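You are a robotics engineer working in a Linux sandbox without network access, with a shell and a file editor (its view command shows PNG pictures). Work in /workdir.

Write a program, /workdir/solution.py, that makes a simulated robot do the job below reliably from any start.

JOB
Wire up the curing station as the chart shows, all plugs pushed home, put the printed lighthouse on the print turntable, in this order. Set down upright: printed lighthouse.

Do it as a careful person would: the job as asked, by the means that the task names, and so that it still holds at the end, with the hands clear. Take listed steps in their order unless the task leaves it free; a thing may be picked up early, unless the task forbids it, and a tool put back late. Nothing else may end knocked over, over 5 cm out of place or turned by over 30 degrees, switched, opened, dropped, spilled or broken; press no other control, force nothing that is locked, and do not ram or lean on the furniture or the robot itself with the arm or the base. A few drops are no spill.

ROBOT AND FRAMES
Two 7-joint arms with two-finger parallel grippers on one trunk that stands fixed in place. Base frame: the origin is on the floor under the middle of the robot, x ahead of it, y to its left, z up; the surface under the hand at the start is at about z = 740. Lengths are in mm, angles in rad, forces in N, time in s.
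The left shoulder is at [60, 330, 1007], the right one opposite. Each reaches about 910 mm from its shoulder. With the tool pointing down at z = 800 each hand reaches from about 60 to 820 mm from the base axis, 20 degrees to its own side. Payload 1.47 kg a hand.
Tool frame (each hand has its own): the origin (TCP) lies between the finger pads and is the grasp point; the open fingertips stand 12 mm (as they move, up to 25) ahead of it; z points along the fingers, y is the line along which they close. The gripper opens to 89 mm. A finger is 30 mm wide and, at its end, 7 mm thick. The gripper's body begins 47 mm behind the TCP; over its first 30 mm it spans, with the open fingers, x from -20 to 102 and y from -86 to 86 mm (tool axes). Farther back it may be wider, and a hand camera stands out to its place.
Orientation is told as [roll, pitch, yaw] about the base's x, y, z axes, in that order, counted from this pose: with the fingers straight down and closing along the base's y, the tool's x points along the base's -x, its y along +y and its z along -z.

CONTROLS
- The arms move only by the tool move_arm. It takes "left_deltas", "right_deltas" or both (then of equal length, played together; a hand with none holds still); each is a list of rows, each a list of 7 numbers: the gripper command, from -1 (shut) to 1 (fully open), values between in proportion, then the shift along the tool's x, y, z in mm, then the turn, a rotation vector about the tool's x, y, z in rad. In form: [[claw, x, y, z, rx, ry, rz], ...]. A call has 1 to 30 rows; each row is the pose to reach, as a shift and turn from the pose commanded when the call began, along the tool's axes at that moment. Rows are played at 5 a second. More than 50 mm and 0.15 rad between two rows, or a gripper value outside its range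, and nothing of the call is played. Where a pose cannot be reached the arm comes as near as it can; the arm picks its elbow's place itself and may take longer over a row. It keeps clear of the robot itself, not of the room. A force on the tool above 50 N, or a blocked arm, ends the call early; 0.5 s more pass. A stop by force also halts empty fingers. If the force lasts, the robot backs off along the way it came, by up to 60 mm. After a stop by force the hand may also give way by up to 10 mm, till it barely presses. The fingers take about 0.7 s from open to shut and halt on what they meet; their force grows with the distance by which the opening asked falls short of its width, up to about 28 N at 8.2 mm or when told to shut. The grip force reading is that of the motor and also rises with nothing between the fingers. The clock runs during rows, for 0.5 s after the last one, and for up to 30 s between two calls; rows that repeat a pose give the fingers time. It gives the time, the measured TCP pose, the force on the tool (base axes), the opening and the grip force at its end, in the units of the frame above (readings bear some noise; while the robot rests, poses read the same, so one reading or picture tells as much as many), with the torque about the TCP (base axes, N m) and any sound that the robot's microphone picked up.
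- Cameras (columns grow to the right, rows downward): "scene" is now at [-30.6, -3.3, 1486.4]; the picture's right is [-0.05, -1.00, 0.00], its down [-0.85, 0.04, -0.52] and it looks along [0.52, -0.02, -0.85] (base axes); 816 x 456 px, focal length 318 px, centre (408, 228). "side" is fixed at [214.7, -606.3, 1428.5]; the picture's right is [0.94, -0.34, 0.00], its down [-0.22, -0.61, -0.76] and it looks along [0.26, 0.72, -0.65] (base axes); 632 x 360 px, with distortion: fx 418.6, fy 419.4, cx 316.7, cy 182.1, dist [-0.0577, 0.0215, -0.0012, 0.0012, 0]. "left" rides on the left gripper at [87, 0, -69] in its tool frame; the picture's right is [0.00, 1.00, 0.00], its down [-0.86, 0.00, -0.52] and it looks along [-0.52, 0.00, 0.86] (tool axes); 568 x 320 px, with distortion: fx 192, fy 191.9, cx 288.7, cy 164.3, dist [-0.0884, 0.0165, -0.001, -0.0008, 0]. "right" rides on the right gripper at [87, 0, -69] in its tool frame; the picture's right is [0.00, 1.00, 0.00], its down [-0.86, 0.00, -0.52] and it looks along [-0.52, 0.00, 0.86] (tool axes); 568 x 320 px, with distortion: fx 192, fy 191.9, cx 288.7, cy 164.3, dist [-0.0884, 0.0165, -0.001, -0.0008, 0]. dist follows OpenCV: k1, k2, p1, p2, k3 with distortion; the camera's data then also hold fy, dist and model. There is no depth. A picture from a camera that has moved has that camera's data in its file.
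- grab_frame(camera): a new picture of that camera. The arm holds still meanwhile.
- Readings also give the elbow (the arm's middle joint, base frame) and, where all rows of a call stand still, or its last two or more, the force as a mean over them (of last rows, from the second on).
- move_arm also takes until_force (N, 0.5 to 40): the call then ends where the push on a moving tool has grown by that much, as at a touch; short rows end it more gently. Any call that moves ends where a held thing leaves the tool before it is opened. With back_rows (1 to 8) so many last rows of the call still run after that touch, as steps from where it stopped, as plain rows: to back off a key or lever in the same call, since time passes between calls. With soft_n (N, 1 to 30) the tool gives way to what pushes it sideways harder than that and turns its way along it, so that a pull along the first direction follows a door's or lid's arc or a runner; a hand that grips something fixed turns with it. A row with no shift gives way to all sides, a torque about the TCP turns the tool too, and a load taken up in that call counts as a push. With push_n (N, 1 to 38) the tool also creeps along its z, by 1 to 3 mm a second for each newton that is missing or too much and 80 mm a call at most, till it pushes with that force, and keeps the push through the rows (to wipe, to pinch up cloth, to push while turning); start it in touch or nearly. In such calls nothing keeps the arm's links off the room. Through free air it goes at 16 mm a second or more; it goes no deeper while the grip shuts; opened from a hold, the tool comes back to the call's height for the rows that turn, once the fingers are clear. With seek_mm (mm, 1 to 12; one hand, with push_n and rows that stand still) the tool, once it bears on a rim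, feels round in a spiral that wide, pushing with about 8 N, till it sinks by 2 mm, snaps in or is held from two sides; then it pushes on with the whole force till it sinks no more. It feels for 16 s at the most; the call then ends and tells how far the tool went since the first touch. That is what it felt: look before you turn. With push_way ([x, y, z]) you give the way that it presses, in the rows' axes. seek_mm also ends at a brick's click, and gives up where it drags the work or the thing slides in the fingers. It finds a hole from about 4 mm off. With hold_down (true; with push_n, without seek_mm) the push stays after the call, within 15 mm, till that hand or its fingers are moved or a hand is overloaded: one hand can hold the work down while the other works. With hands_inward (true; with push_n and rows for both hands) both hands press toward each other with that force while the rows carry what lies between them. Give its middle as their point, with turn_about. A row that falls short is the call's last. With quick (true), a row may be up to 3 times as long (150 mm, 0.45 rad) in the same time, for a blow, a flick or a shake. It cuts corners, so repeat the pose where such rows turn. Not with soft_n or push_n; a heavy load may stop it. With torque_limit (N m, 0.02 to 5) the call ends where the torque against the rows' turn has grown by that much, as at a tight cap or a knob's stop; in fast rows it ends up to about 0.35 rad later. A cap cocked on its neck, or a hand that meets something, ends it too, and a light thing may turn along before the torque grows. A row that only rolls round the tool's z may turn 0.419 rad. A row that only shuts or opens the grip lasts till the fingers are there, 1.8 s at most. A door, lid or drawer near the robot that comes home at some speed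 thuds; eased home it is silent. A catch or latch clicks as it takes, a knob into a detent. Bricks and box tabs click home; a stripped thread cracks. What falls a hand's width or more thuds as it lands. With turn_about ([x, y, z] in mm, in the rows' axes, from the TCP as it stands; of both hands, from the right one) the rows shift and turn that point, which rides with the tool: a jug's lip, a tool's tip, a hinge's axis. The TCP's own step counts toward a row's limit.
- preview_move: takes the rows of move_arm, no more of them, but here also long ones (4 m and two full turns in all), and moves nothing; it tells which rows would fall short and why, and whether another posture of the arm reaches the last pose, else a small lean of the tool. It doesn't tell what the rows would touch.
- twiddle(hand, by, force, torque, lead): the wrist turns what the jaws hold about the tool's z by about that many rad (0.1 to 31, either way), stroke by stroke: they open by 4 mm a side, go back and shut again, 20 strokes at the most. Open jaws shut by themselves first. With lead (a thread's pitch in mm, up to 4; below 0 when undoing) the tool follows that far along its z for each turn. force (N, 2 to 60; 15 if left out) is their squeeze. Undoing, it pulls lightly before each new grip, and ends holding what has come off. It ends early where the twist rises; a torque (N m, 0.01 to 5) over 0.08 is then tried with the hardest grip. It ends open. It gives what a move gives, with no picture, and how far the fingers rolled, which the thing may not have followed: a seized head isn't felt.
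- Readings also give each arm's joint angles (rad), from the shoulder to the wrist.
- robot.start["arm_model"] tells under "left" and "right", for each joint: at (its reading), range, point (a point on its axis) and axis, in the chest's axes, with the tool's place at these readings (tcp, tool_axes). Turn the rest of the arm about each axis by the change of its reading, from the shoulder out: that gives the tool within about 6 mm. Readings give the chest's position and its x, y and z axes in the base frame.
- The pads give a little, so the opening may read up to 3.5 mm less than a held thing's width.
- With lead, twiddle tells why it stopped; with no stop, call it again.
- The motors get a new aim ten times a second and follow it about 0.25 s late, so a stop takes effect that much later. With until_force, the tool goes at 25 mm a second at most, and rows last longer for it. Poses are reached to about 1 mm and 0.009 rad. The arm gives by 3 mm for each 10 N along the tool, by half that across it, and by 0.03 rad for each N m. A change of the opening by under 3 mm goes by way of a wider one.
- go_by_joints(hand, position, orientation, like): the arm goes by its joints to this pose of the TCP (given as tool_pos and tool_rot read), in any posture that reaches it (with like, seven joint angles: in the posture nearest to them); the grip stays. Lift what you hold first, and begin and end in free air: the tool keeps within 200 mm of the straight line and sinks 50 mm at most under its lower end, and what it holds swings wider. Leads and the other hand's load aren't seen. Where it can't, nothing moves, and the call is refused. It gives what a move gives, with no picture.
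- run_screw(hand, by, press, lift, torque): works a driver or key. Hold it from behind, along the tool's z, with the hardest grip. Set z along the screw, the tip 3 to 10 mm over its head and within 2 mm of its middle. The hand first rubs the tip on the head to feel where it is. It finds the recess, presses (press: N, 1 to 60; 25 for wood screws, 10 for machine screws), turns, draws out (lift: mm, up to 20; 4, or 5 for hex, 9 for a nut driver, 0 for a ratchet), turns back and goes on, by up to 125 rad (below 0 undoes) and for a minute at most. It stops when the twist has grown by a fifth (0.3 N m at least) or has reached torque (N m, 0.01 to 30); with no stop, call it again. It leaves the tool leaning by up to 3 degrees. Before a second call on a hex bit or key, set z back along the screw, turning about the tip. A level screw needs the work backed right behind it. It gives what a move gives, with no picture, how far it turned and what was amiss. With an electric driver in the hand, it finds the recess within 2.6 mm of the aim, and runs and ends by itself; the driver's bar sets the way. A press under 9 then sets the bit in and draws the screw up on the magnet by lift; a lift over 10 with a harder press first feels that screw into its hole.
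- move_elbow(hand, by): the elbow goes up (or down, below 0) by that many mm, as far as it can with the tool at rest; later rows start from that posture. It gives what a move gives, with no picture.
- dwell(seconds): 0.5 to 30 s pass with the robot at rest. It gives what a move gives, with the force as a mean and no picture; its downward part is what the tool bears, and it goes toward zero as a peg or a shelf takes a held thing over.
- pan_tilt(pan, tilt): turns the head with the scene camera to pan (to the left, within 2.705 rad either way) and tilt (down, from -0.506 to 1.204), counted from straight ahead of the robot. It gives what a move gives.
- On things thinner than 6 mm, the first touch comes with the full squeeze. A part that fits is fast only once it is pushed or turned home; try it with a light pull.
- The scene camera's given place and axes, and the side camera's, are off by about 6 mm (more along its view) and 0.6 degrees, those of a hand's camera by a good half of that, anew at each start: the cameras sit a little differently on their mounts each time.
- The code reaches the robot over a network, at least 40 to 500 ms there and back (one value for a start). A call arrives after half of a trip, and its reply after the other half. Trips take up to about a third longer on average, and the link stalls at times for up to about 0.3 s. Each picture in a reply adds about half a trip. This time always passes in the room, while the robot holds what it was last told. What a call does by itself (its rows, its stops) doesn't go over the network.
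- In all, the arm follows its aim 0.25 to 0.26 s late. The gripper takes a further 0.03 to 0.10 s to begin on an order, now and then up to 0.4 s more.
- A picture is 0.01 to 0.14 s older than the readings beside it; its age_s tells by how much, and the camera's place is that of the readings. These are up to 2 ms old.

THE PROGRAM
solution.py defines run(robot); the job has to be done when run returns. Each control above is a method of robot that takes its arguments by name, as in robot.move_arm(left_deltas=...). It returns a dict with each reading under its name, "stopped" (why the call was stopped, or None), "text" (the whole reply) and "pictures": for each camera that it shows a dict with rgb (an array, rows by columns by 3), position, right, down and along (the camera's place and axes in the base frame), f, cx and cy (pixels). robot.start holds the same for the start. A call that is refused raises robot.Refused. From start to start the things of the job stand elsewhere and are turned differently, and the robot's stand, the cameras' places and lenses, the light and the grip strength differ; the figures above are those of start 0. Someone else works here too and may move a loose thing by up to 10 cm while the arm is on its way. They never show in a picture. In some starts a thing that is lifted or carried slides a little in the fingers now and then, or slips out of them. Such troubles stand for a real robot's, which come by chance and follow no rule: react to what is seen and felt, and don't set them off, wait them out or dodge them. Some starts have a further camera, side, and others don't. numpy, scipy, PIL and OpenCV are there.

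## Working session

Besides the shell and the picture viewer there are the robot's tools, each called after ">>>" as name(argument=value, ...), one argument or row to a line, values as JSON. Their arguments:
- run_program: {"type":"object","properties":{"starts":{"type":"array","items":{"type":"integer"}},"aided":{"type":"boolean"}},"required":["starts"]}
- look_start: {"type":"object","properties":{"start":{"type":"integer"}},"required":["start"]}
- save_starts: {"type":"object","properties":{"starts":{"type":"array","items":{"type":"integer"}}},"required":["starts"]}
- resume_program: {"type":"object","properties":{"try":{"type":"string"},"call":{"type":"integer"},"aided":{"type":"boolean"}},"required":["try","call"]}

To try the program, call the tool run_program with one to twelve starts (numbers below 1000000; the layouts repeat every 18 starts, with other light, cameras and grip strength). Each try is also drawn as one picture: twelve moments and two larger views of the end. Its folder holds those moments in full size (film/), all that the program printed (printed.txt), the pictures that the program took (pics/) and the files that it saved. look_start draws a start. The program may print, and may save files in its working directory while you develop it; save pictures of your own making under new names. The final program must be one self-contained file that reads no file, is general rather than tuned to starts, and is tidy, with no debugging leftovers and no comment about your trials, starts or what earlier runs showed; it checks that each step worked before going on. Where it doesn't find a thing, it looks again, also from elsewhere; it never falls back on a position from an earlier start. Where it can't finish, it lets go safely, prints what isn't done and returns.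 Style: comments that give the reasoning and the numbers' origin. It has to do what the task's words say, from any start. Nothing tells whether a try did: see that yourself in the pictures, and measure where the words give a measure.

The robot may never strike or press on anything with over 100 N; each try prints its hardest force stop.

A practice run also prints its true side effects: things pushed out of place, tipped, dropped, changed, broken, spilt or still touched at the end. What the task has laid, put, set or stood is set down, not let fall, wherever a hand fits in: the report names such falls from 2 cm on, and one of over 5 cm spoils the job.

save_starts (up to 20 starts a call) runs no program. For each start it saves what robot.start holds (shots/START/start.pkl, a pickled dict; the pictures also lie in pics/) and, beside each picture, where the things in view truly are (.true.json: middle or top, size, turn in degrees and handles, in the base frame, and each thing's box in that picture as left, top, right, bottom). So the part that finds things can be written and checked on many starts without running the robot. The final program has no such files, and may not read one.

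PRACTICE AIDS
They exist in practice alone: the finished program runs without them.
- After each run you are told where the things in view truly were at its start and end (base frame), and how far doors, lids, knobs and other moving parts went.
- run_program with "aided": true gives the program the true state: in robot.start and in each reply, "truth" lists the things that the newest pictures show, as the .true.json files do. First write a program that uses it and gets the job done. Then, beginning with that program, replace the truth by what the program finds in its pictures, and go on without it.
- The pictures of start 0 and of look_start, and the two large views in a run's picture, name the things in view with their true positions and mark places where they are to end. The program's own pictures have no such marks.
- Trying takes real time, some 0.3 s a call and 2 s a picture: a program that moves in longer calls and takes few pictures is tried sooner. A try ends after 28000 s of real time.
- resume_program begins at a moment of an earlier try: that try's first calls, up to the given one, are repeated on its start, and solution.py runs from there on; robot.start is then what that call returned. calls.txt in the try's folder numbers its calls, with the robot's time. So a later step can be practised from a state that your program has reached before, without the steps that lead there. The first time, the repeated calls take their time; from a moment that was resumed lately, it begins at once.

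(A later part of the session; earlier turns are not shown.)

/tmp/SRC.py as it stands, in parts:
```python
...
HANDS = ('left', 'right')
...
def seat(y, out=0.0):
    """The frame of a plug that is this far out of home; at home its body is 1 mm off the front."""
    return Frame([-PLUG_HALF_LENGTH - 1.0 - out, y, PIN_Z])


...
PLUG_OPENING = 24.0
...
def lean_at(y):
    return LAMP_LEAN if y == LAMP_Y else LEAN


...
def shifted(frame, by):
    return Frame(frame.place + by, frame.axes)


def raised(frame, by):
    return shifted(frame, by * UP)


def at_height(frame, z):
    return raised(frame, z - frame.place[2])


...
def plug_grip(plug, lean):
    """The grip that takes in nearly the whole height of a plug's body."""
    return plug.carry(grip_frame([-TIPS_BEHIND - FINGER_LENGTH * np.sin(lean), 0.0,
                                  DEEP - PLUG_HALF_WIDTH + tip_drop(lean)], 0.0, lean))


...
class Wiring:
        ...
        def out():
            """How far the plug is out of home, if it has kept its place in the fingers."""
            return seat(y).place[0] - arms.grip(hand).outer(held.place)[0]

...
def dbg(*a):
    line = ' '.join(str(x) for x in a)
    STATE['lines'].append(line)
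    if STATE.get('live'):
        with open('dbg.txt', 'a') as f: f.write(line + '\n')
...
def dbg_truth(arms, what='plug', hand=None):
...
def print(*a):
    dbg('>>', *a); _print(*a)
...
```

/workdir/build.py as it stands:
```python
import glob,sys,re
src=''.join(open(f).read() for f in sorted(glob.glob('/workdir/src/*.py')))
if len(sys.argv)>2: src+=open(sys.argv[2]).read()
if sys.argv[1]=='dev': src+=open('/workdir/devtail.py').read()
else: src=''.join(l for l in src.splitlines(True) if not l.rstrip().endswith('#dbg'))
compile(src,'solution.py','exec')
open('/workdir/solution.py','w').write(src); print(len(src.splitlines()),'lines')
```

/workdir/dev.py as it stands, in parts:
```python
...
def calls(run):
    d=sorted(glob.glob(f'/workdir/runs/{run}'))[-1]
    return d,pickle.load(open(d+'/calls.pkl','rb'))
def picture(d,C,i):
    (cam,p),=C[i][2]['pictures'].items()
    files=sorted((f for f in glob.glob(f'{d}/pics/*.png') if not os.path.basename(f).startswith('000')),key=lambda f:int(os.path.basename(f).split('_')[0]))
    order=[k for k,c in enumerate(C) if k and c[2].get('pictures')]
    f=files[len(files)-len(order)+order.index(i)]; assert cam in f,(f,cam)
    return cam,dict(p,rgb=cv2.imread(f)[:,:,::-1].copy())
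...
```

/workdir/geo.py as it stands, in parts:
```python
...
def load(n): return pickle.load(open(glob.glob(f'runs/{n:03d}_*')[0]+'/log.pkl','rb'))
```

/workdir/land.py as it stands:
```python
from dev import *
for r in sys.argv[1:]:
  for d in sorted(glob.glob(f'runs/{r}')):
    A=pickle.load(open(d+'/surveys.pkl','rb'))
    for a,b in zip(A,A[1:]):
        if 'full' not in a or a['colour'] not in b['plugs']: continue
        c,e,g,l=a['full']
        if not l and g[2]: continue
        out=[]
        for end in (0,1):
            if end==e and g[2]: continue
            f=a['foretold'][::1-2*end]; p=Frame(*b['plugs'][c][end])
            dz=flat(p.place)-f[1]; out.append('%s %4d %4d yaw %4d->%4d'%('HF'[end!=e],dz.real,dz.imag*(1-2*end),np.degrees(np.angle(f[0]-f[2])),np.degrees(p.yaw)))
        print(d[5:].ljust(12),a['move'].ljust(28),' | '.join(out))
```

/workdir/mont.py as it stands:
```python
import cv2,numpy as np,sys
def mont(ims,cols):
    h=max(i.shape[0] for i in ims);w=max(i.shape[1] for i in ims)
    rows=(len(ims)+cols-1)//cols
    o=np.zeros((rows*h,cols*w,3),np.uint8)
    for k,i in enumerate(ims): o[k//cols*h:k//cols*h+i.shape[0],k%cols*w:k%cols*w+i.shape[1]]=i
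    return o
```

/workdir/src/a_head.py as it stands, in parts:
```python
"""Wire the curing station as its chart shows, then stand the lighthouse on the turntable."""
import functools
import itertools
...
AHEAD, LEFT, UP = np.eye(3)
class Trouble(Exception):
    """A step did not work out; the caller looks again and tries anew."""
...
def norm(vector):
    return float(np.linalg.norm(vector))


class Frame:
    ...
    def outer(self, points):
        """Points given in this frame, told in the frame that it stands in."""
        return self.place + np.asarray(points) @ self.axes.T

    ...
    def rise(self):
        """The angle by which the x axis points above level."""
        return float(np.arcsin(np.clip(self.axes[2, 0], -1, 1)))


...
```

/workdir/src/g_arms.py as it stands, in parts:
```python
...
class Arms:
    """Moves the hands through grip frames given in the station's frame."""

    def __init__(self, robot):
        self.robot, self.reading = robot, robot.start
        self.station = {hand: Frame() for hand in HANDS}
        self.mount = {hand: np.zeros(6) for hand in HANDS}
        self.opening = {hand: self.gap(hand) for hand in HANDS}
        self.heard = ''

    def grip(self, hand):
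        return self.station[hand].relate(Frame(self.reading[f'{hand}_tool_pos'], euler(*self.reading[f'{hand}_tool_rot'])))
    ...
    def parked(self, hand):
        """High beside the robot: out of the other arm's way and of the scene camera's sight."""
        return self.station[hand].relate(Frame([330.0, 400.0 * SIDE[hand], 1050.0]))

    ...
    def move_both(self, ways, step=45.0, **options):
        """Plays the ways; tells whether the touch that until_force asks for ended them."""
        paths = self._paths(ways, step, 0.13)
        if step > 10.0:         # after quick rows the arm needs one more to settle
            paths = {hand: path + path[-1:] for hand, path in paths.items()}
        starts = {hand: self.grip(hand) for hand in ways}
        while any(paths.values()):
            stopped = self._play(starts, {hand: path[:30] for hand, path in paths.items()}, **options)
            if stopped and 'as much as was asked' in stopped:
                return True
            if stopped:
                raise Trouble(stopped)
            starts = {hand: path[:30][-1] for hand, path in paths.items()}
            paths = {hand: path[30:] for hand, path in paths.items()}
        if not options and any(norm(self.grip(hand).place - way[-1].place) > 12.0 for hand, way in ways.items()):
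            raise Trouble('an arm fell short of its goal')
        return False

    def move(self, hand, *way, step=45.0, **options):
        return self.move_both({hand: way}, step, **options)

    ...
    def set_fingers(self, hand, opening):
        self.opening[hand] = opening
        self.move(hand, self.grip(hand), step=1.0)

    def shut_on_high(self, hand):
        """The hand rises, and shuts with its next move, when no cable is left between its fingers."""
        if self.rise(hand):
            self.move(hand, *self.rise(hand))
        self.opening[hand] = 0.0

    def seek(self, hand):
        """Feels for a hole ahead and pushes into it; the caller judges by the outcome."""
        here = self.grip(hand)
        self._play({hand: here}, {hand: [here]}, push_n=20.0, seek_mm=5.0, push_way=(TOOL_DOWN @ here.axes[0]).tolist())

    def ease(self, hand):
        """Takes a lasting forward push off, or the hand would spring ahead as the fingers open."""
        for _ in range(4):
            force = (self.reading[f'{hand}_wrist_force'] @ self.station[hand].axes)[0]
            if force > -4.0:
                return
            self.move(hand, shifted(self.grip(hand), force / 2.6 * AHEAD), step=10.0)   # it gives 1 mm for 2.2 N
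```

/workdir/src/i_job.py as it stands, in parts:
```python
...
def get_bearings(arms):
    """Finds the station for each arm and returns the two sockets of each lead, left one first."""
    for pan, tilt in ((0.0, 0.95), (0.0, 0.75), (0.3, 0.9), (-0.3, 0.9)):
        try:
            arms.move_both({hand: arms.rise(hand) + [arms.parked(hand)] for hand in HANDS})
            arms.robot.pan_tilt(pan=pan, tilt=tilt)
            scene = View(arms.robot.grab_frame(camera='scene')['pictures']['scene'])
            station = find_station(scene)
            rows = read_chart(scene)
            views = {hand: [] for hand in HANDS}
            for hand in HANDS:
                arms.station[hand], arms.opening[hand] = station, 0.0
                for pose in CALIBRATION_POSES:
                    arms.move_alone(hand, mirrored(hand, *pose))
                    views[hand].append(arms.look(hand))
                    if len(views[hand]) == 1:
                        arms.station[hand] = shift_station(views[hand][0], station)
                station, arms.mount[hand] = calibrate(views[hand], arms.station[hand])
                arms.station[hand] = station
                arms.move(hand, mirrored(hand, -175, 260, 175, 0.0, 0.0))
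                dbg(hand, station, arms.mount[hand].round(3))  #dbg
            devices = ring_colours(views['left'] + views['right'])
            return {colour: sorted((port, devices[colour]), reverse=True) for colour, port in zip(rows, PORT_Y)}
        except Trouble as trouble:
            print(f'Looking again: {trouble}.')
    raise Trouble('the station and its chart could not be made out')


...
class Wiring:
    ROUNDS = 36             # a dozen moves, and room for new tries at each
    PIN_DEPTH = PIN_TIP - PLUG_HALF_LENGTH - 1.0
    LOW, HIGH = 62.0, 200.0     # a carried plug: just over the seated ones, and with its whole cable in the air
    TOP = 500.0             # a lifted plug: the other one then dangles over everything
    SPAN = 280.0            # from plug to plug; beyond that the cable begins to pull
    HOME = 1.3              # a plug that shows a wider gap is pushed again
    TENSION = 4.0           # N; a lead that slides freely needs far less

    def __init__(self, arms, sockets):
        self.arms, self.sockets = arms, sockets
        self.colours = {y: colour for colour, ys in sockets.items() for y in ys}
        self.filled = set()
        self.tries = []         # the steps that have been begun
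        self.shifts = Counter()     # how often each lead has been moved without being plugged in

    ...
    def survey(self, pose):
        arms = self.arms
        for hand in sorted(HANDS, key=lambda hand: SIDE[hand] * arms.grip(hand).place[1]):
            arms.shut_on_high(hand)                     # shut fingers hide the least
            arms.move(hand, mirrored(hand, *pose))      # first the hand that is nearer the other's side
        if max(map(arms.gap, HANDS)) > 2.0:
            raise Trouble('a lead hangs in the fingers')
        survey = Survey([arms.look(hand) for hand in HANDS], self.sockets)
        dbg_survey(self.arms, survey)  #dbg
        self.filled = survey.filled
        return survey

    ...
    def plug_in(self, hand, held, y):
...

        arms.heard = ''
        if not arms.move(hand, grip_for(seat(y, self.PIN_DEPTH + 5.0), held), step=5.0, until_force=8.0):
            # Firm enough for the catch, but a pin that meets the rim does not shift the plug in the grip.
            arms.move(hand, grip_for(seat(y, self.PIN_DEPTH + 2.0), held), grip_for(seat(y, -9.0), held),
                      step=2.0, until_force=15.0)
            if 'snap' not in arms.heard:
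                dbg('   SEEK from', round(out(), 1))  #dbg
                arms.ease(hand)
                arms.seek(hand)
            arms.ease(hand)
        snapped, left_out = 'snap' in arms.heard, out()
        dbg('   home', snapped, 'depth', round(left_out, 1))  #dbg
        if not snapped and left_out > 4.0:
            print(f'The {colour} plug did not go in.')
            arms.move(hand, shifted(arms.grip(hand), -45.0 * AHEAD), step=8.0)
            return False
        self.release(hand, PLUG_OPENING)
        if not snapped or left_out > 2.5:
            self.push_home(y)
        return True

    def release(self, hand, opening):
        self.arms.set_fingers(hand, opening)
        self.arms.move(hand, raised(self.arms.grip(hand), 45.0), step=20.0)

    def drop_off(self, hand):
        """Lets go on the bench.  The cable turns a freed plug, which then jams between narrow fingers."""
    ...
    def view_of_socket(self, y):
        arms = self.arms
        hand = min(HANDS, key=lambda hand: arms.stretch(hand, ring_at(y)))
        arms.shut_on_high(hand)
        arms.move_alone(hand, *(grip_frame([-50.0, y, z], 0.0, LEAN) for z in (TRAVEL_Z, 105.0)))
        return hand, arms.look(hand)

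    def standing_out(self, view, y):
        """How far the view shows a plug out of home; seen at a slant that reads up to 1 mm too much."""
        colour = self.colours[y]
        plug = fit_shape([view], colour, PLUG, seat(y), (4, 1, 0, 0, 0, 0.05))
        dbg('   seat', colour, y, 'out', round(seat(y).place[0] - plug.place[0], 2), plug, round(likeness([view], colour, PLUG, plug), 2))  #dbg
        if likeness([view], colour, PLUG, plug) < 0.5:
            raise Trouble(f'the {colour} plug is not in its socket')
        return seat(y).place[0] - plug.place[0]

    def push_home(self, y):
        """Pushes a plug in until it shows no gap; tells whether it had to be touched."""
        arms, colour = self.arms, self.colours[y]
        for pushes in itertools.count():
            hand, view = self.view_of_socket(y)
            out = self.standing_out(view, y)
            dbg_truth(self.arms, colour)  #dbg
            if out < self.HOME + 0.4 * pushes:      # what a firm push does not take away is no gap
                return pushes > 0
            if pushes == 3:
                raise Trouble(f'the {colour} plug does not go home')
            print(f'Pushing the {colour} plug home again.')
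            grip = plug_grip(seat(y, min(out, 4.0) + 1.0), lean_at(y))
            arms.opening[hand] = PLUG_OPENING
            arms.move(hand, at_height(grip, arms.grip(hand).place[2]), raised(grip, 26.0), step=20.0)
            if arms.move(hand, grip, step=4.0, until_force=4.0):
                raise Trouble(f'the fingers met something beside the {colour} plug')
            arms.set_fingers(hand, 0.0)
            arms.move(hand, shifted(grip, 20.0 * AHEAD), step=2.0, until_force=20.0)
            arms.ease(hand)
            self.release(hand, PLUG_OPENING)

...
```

```bash
cd /workdir && python3 - <<'E'
from dev import *
import re
d,C=calls('016_start6'); A=pickle.load(open(d+'/surveys.pkl','rb'))
am=C[0][2]['arm_model']
print(str(am['left'])[:200])
for h in HANDS: print(h,re.findall(r"'range': (\[.*?\])",str(am[h])))
print([k for k in C[5][2] if 'joint' in k])
for S in A[:14]:
    r=[c[2] for c in C[:S['call']] if c[0]=='move_arm'][-1]
    print(S['call'],*[np.round(r[[k for k in r if 'joint' in k and h in k][0]],1) for h in HANDS],S.get('move',''))
for run,c,y in (('016_start4','g',23),('016_start5','r',69),('015_start0','b',170),('016_start3','y',-69),('016_start3','y',-290)):
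    L=open(f'runs/{run}/dbg.txt').read().splitlines(); out=[]
    for i,l in enumerate(L):
        if l.startswith('STEP'): out.append(l.split()[2][:3])
        if l.startswith('SURVEY'):
            out+=['[%s r%s]'%(q[0],q[3]) for q in re.findall(c+r'\((\S+) (\S+) (\S+) y\S+ r(\S+)\)',L[i+1]) if abs(float(q[1])-y)<8 and float(q[2])>30]
    print(run,c,y,*out)
E
```

```text
{'at': [0.81681, -0.23213, -0.13579, 1.91218, -0.03142, 1.45944, -2.45306], 'range': [[-3.05433, 3.05433], [-2.02458, 2.05949], [-3.05433, 3.05433], [-0.05236, 3.15905], [-3.05433, 3.05433], [-1.65806
left ['[[-3.05433, 3.05433]']
right ['[[-3.05433, 3.05433]']
[]
25 [ 1.1  0.1 -0.4  2.1  0.   1.  -2.5] [ 1.7 -0.6 -1.2  2.4 -0.6  1.1 -2.3] 
45 [ 1.   0.1 -0.3  2.1  0.   1.  -2.5] [ 1.6 -0.6 -1.2  2.4 -0.6  1.1 -2.3] rL(-120,310)^(-120,210)
65 [ 0.4  0.1  0.2  2.1 -0.   1.  -2.5] [ 1.6 -0.6 -1.2  2.4 -0.6  1.1 -2.3] gL(-235,-110)^(-235,-210)
85 [ 0.9  0.1 -0.3  2.1  0.   1.  -2.5] [ 1.5 -0.4 -1.1  2.4 -0.5  1.  -2.4] yL^(-120,-300)
107 [ 1.   0.1 -0.3  2.1  0.   1.  -2.5] [ 1.6 -0.5 -1.2  2.4 -0.5  1.1 -2.4] yR
127 [ 1.1  0.1 -0.4  2.1  0.   1.  -2.5] [ 1.7 -0.7 -1.2  2.3 -0.7  1.2 -2.3] gR^(-120,-30)
148 [ 1.1  0.1 -0.4  2.1  0.   1.  -2.5] [ 1.6 -0.6 -1.2  2.4 -0.6  1.1 -2.3] gL
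168 [ 1.   0.1 -0.3  2.1  0.   0.9 -2.5] [ 1.6 -0.6 -1.2  2.4 -0.6  1.1 -2.3] bR
188 [ 1.1  0.1 -0.4  2.1  0.   1.  -2.5] [ 1.7 -0.7 -1.3  2.3 -0.8  1.2 -2.2] bL
212 [ 1.1  0.1 -0.4  2.1  0.   1.  -2.5] [ 1.7 -0.7 -1.2  2.4 -0.7  1.2 -2.2] rR
232 [-0.6  0.3  1.4  2.1 -0.4  1.  -2.2] [ 1.7 -0.7 -1.2  2.3 -0.7  1.2 -2.2] rL
252 [-0.4  0.2  1.2  2.1 -0.2  1.  -2.3] [ 1.7 -0.7 -1.2  2.3 -0.7  1.2 -2.3] 
287 [ 0.6  0.1  0.1  2.1 -0.   0.9 -2.5] [ 1.4 -0.4 -1.   2.4 -0.4  1.  -2.5] 
333 [ 0.8  0.1 -0.2  2.1  0.   1.  -2.5] [-1.7  0.4  2.1  2.4 -0.4  1.  -2.5] 
016_start4 g 23 yL( rR^ rL( bR^ rL bL gL [-16.7 r0] gR [-16.7 r0] yL [-16.7 r0] yR [-16.7 r0] [-14.7 r1]
016_start5 r 69 yR( bR^ rR [-16.2 r0] rL [-16.2 r0] bL [-16.2 r0] gL [-16.2 r0] gR [-16.2 r0] yL [-16.2 r0] yR [-16.2 r0] [-14.2 r0]
015_start0 b 170 yR^ bL^ [-16.8 r-4] bR [-16.8 r-3] rR^ [-16.8 r-3] rL [-16.8 r-3] gL^ [-16.8 r-3] yL [-16.8 r-3] gR [-16.8 r-3] [-14.8 r-2] [-14.8 r-1]
016_start3 y -69 gL( yR^ rR( bR bL rR^ rL gL^ yL [-16.0 r-3] gR [-16.0 r-3] [-15.0 r-1]
016_start3 y -290 gL( yR^ [-15.1 r-1] rR( [-15.1 r-1] bR [-15.1 r-1] bL [-15.1 r-1] rR^ [-15.1 r-1] rL [-15.1 r-1] gL^ [-15.1 r-1] yL [-15.1 r-1] gR [-15.1 r-1] [-15.1 r0]
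```

```bash
cd /workdir && for x in "016_start4 gL" "016_start5 rR" "015_start0 bL" "016_start3 yL" "016_start5 bL"; do set -- $x; echo == $x; awk -v p="$2" '/^STEP/{on=(substr($3,1,2)==p && substr($3,3,1)!="(")} on&&/in hand/{go=1} go{print; n++} go&&/home/{m=n+1} go&&m&&n>=m{exit}' runs/$1/dbg.txt | grep -v TRUE | sed -e "s/{'until_force': /U/" -e 's/to (.*) ->//' | cut -c1-170; done; python3 - <<'E'
from dev import *
d,C=calls('016_start6'); am=C[0][2]['arm_model']
for h in HANDS: print(np.round(am[h]['range'],2).tolist())
print(list(C[5][2]))
E
```

```text
== 016_start4 gL
   in hand (3.6 0.0 -21.1 y0 r-7) slip (0.1 0.9 0.0 y0 r0) 0.95
     #181 t554 r  (-35.1 21.9 56.3 y0 r7) F [0.0, 0.7, 0.2] gap 14.1 U8.0}  
     #182 t556 r  (-22.3 22.6 56.7 y-0 r7) F [2.6, 1.1, -0.4] gap 14.1 U15.0} stopped in row 11 (right hand): the force on the tool changed by as much as {'heard': 'snap'
   home True depth 2.1
     #183 t558 r  (-24.5 22.4 55.8 y-0 r7) F [0.2, -0.2, -0.8] gap 24.2   
== 016_start5 rR
   in hand (4.3 0.0 -21.3 y0 r-7) slip (0.8 0.4 -0.0 y0 r-0) 0.95
     #98 t320 l  (-36.3 68.5 57.3 y0 r7) F [-0.7, -0.1, -0.3] gap 13.8 U8.0}  
     #99 t323 l  (-22.5 68.2 56.9 y0 r7) F [4.4, -1.2, -1.8] gap 13.8 U15.0} stopped in row 11 (left hand): the force on the tool changed by as much as  {'heard': 'snap'}
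   home True depth 0.8
     #100 t325 l  (-22.5 68.2 56.9 y0 r7) F [-0.5, 0.2, -0.2] gap 24.0   
== 015_start0 bL
   in hand (4.6 0.0 -22.5 y0 r-7) slip (0.4 1.2 0.0 y-0 r-0) 0.94
     #81 t242 l  (-37.0 169.5 59.8 y0 r7) F [0.1, -0.1, -0.5] gap 13.8 U8.0}  
     #82 t245 l  (-22.6 168.7 57.4 y0 r7) F [3.5, 0.4, -1.6] gap 13.8 U15.0} stopped in row 12 (left hand): the force on the tool changed by as much as  {'heard': 'snap'}
   home True depth 1.0
     #83 t246 l  (-24.6 168.0 57.5 y0 r7) F [0.9, 0.0, 0.7] gap 23.7   
== 016_start3 yL
   in hand (4.0 -0.0 -21.3 y0 r-7) slip (-0.4 0.1 0.0 y-0 r0) 0.91
     #261 t722 l  (-35.2 -68.1 56.0 y-0 r7) F [0.4, -0.4, -0.4] gap 14.2 U8.0}  
     #262 t725 l  (-21.4 -69.4 56.5 y-0 r6) F [-0.3, 0.7, -0.9] gap 14.2 U15.0} stopped in row 13 (left hand): the force on the tool changed by as much as  {'heard': 'sna
   home True depth 1.6
     #263 t726 l  (-21.0 -69.2 56.7 y-0 r7) F [0.5, 0.4, -0.3] gap 24.2   
== 016_start5 bL
   in hand (5.3 -0.0 -21.5 y0 r-7) slip (-0.7 0.6 0.0 y-0 r0) 0.97
     #138 t430 l  (-36.3 170.5 56.7 y-0 r7) F [-0.2, -0.8, -0.1] gap 14.0 U8.0}  
     #139 t433 l  (-21.2 169.4 56.9 y-0 r6) F [-1.4, -0.2, 0.3] gap 14.0 U15.0} stopped in row 13 (left hand): the force on the tool changed by as much as  {'heard': 'sna
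   home True depth 0.3
     #140 t435 l  (-21.3 168.5 56.9 y0 r7) F [0.4, -1.4, -0.3] gap 24.0   
[[-3.05, 3.05], [-2.02, 2.06], [-3.05, 3.05], [-0.05, 3.16], [-3.05, 3.05], [-1.66, 3.11], [-3.05, 3.05]]
[[-3.05, 3.05], [-2.02, 2.06], [-3.05, 3.05], [-0.05, 3.16], [-3.05, 3.05], [-1.66, 3.11], [-3.05, 3.05]]
['stopped', 'text', 'taken', 'truth', 'pictures']
```

```bash
cd /workdir && grep -B7 'no longer where' runs/016_start[24]/dbg.txt | grep -v PIC | cut -d- -f2- | cut -c1-150; grep -h 'force stop\|moved\|someone\|Someone' runs/016_start2/printed.txt | head -3; python3 - <<'E'
from dev import *
d,C=calls('016_start6')
print([k for k in C[0][2] if 'joint' in k],[k for k in C[1][2] if 'joint' in k])
for r in sorted(glob.glob('runs/01[56]_*')):
    d,C=calls(r[5:]); print(r[5:],*[np.round(C[0][2]['arm_model'][h]['at'],1) for h in HANDS])
E
python3 land.py '016*' | awk '{print}' | cut -c5-110
```

```text
   tower [((-110.8 356.8 -0.0 y0 r90), 0.91)]
      TRUE p(-111.2 356.7 30.3 y18 r90)
   preview every row is in reach
     #29 t44 l to (-110.8 356.8 100.0 y0 r7) -> (-111.7 357.6 100.0 y-0 r7) F [0.6, 0.3, 0.4] gap 47.3   
   tower (-110.7 356.8 -0.0 y0 r90) 0.01
runs/016_start2/dbg.txt:>> Trying anew: the lighthouse is no longer where it was.
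-
   tower [((-245.0 393.3 0.0 y0 r90), 0.92)]
      TRUE p(-245.9 391.3 29.6 y-138 r90)
   preview every row is in reach
     #289 t764 l to (-245.0 393.3 100.0 y0 r7) -> (-247.4 392.7 98.6 y0 r7) F [0.0, 0.6, 0.5] gap 47.5   
   tower (-234.3 397.4 -0.0 y0 r90) 0.05
runs/016_start4/dbg.txt:>> Trying anew: the lighthouse is no longer where it was.
['left_joint angles', 'right_joint angles'] ['left_joint angles', 'right_joint angles', "left joints allow a turn about the tool's z of", "right joints allow a turn about the tool's z of"]
015_start0 [ 1.5 -0.8 -0.8  2.1 -0.5  1.7 -2.3] [ 0.6 -0.1 -0.1  1.9 -0.   1.3 -2.6]
015_start1 [ 1.1 -0.5 -0.4  2.1 -0.2  1.6 -2.4] [ 1.4 -0.5 -0.8  2.1 -0.4  1.4 -2.4]
015_start11 [ 0.9 -0.5 -0.3  2.1 -0.2  1.6 -2.5] [ 1.3 -0.5 -0.8  2.2 -0.4  1.4 -2.4]
015_start7 [-1.1  0.7  1.6  1.7 -0.7  1.5 -2.5] [ 1.1 -0.5 -0.4  2.  -0.2  1.5 -2.4]
016_start2 [ 1.1 -0.5 -0.4  2.1 -0.2  1.5 -2.4] [ 1.4 -0.5 -0.9  2.1 -0.4  1.4 -2.4]
016_start3 [ 1.  -0.2 -0.5  2.  -0.1  1.4 -2.6] [ 1.3 -0.5 -0.8  2.2 -0.4  1.4 -2.4]
016_start4 [ 0.8 -0.5 -0.2  2.1 -0.1  1.5 -2.5] [ 1.4 -0.3 -0.9  2.1 -0.3  1.3 -2.5]
016_start5 [ 0.7 -0.3 -0.3  2.1 -0.1  1.3 -2.7] [ 1.  -0.4 -0.4  2.1 -0.2  1.5 -2.4]
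016_start6 [ 0.8 -0.2 -0.1  1.9 -0.   1.5 -2.5] [ 1.2 -0.7 -0.5  2.1 -0.3  1.6 -2.4]
016_start8 [ 0.8 -0.3 -0.1  2.  -0.   1.4 -2.5] [ 1.3 -0.7 -0.8  2.2 -0.5  1.5 -2.5]
start2   gL^(-235,-60)                F  -10   22 yaw  -98-> -88
start2   bL(-205,300)                 H    1    0 yaw    9->   7 | F   -3    1 yaw  -11-> -25
start2   bL^(-165,60)                 F  -11    4 yaw  -69-> -56
start3   gL(-235,-140)^(-235,-240)    H    1    1 yaw    6->  -3 | F   -5  -12 yaw   -5-> -20
start3   yR^(-120,-90)                F  -10    5 yaw   60->  63
start3   rR(-75,-210)                 F   13   -5 yaw   53->  57 | H    0   -1 yaw   -2->  -3
start3   rR^(-205,150)                F   -8    8 yaw   86->  73
start3   gL^(-205,-90)                F  -12   18 yaw  -84-> -76
start4   yL(-235,-20)^(-235,-120)     H    2    1 yaw    6->  -3 | F   -9   -4 yaw   -5-> -24
start4   rR^(-165,150)                F   -7   10 yaw   69->  55
start4   rL(-75,120)                  H    1    5 yaw   52->  34 | F    0    0 yaw    0->   0
start4   bR^(-235,60)                 F   -9   24 yaw   98->  78
start5   yR(-235,-130)^(-235,-30)     F   -2  -12 yaw    5->  22 | H    2    0 yaw   -6->   0
start5   bR^(-235,30)                 F  -25   26 yaw  101->  87
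start6   rL(-120,310)^(-120,210)      H    0    0 yaw    6->  -2 | F  -23   -4 yaw   -5-> -21
start6   gL(-235,-110)^(-235,-210)    H    2    0 yaw    6->   1 | F   -2  -11 yaw   -5-> -23
start6   yL^(-120,-300)               F  -16   -9 yaw  -64-> -60
start6   gR^(-120,-30)                F  -15   -1 yaw   53->  40
start8   yL(-235,-20)^(-235,-120)     H    2    2 yaw    6->  -1 | F   -6  -12 yaw   -5-> -20
start8   bR^(-235,30)                 F  -18   25 yaw  101->  79
start8   yL^(-120,-300)               F  -16   -4 yaw  -64-> -57
```

```bash
cd /workdir && python3 - <<'E'
p='/workdir/src/g_arms.py'; s=open(p).read()
s=s.replace('''    """Moves the hands through grip frames given in the station's frame."""
''','''    """Moves the hands through grip frames given in the station's frame."""
    POSTURE = [1.2, -0.5, -0.6, 2.1, -0.3, 1.5, -2.45]      # of either arm: elbow up, joints far from their ends
''')
s=s.replace("        if not options and any(norm(","        if any(norm(")
a=s.index("    def shut_on_high"); b=s.index("    def seek")
s=s[:a]+'''    def make_ready(self, hand):
        """The hand rises; it shuts with its next move, when no cable is left between the fingers."""
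        if self.rise(hand):
            self.move(hand, *self.rise(hand))
        self.opening[hand] = 0.0
        # Where two of its axes line up, the arm may slip into a posture in which it reaches little.
        if np.abs(np.subtract(self.reading[f'{hand}_joint angles'], self.POSTURE))[:5].max() > 2.0:
            for frame in (at_height(self.grip(hand), 300.0), self.parked(hand)):
                with contextlib.suppress(Trouble):
                    self.move(hand, frame)
            if self.grip(hand).place[2] > 250.0:        # going by joints, the tool may sink by 50 mm
                with contextlib.suppress(self.robot.Refused):
                    self.reading = self.robot.go_by_joints(
                        hand=hand, position=self.station[hand].outer(self.parked(hand).place).tolist(),
                        orientation=[0.0, 0.0, 0.0], like=self.POSTURE)
                    dbg('   UNWOUND', hand, self.reading[f'{hand}_joint angles'], self.reading['stopped'])  #dbg

'''+s[b:]
a=s.index("    def ease(")
s=s[:a]+'''    def press(self, hand, force):
        """Sets the force with which the held plug is pushed ahead; a stop by force leaves a pull or a push."""
        for _ in range(4):
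            missing = force + (self.reading[f'{hand}_wrist_force'] @ self.station[hand].axes)[0]
            if abs(missing) < 1.5:
                return
            self.move(hand, shifted(self.grip(hand), missing / 2.6 * AHEAD), step=10.0)     # it gives 1 mm for 2.2 N


'''
open(p,'w').write(s)
p='/workdir/src/a_head.py'; s=open(p).read()
s=s.replace("import functools","import contextlib\nimport functools"); open(p,'w').write(s)
p='/workdir/src/j_tower.py'; s=open(p).read()
s=s.replace("shut_on_high","make_ready"); open(p,'w').write(s)
p='/workdir/src/i_job.py'; s=open(p).read()
s=s.replace("arms.shut_on_high(hand)                     #","arms.make_ready(hand)                       #").replace("shut_on_high","make_ready")
s=s.replace("""                arms.station[hand], arms.opening[hand] = station, 0.0
""","""                arms.station[hand] = station
                arms.make_ready(hand)
""")
s=s.replace("""                arms.ease(hand)
                arms.seek(hand)
            arms.ease(hand)
""","""                arms.press(hand, 2.0)
                arms.seek(hand)
            self.press_home(hand)
""")
s=s.replace("""        if not snapped or left_out > 2.5:
            self.push_home(y)
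        return True
""","""        if not snapped or left_out > 2.5:
            self.push_again(y)
        return True

    def press_home(self, hand):
        \"\"\"The catch has 2 mm of play.  A light push is left, or the hand would spring ahead as it opens.\"\"\"
        self.arms.press(hand, 9.0)
        self.arms.press(hand, 3.0)
""")
a=s.index("    def push_home(")
s=s[:a]+'''    def push_again(self, y):
        arms, colour = self.arms, self.colours[y]
        hand, view = self.view_of_socket(y)
        grip = plug_grip(seat(y, min(self.standing_out(view, y), 6.0) + 1.0), lean_at(y))
        print(f'Pushing the {colour} plug home again.')
        arms.opening[hand] = PLUG_OPENING
        arms.move(hand, at_height(grip, arms.grip(hand).place[2]), raised(grip, 26.0), step=20.0)
        if arms.move(hand, grip, step=4.0, until_force=4.0):
            raise Trouble(f'the fingers met something beside the {colour} plug')
        arms.set_fingers(hand, 0.0)
        arms.move(hand, shifted(grip, 20.0 * AHEAD), step=2.0, until_force=20.0)
        self.press_home(hand)
        self.release(hand, PLUG_OPENING)
        self.pushed_again.add(y)

    def check_seats(self):
        """Looks at every plug from near, since a pull on a cable can draw one out; True if all were home."""
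        doubtful = []
        for ys in np.reshape(sorted(self.colours, reverse=True), (-1, 2)):
            _, view = self.view_of_socket(ys.mean())
            dbg_truth(self.arms)  #dbg
            # A small gap that a firm push has not taken away is an error of the picture.
            doubtful += [y for y in ys if self.standing_out(view, y) > (3.5 if y in self.pushed_again else 1.7)]
        for y in doubtful:
            self.push_again(y)
        return not doubtful


'''
s=s.replace("    HOME = 1.3              # a plug that shows a wider gap is pushed again\n","")
s=s.replace("        self.filled = set()\n","        self.filled, self.pushed_again = set(), set()       # sockets\n")
s=s.replace("out of home; seen at a slant that reads up to 1 mm too much.","out of home.")
open(p,'w').write(s)
E
python3 build.py dev
```

```text
1824 lines
```

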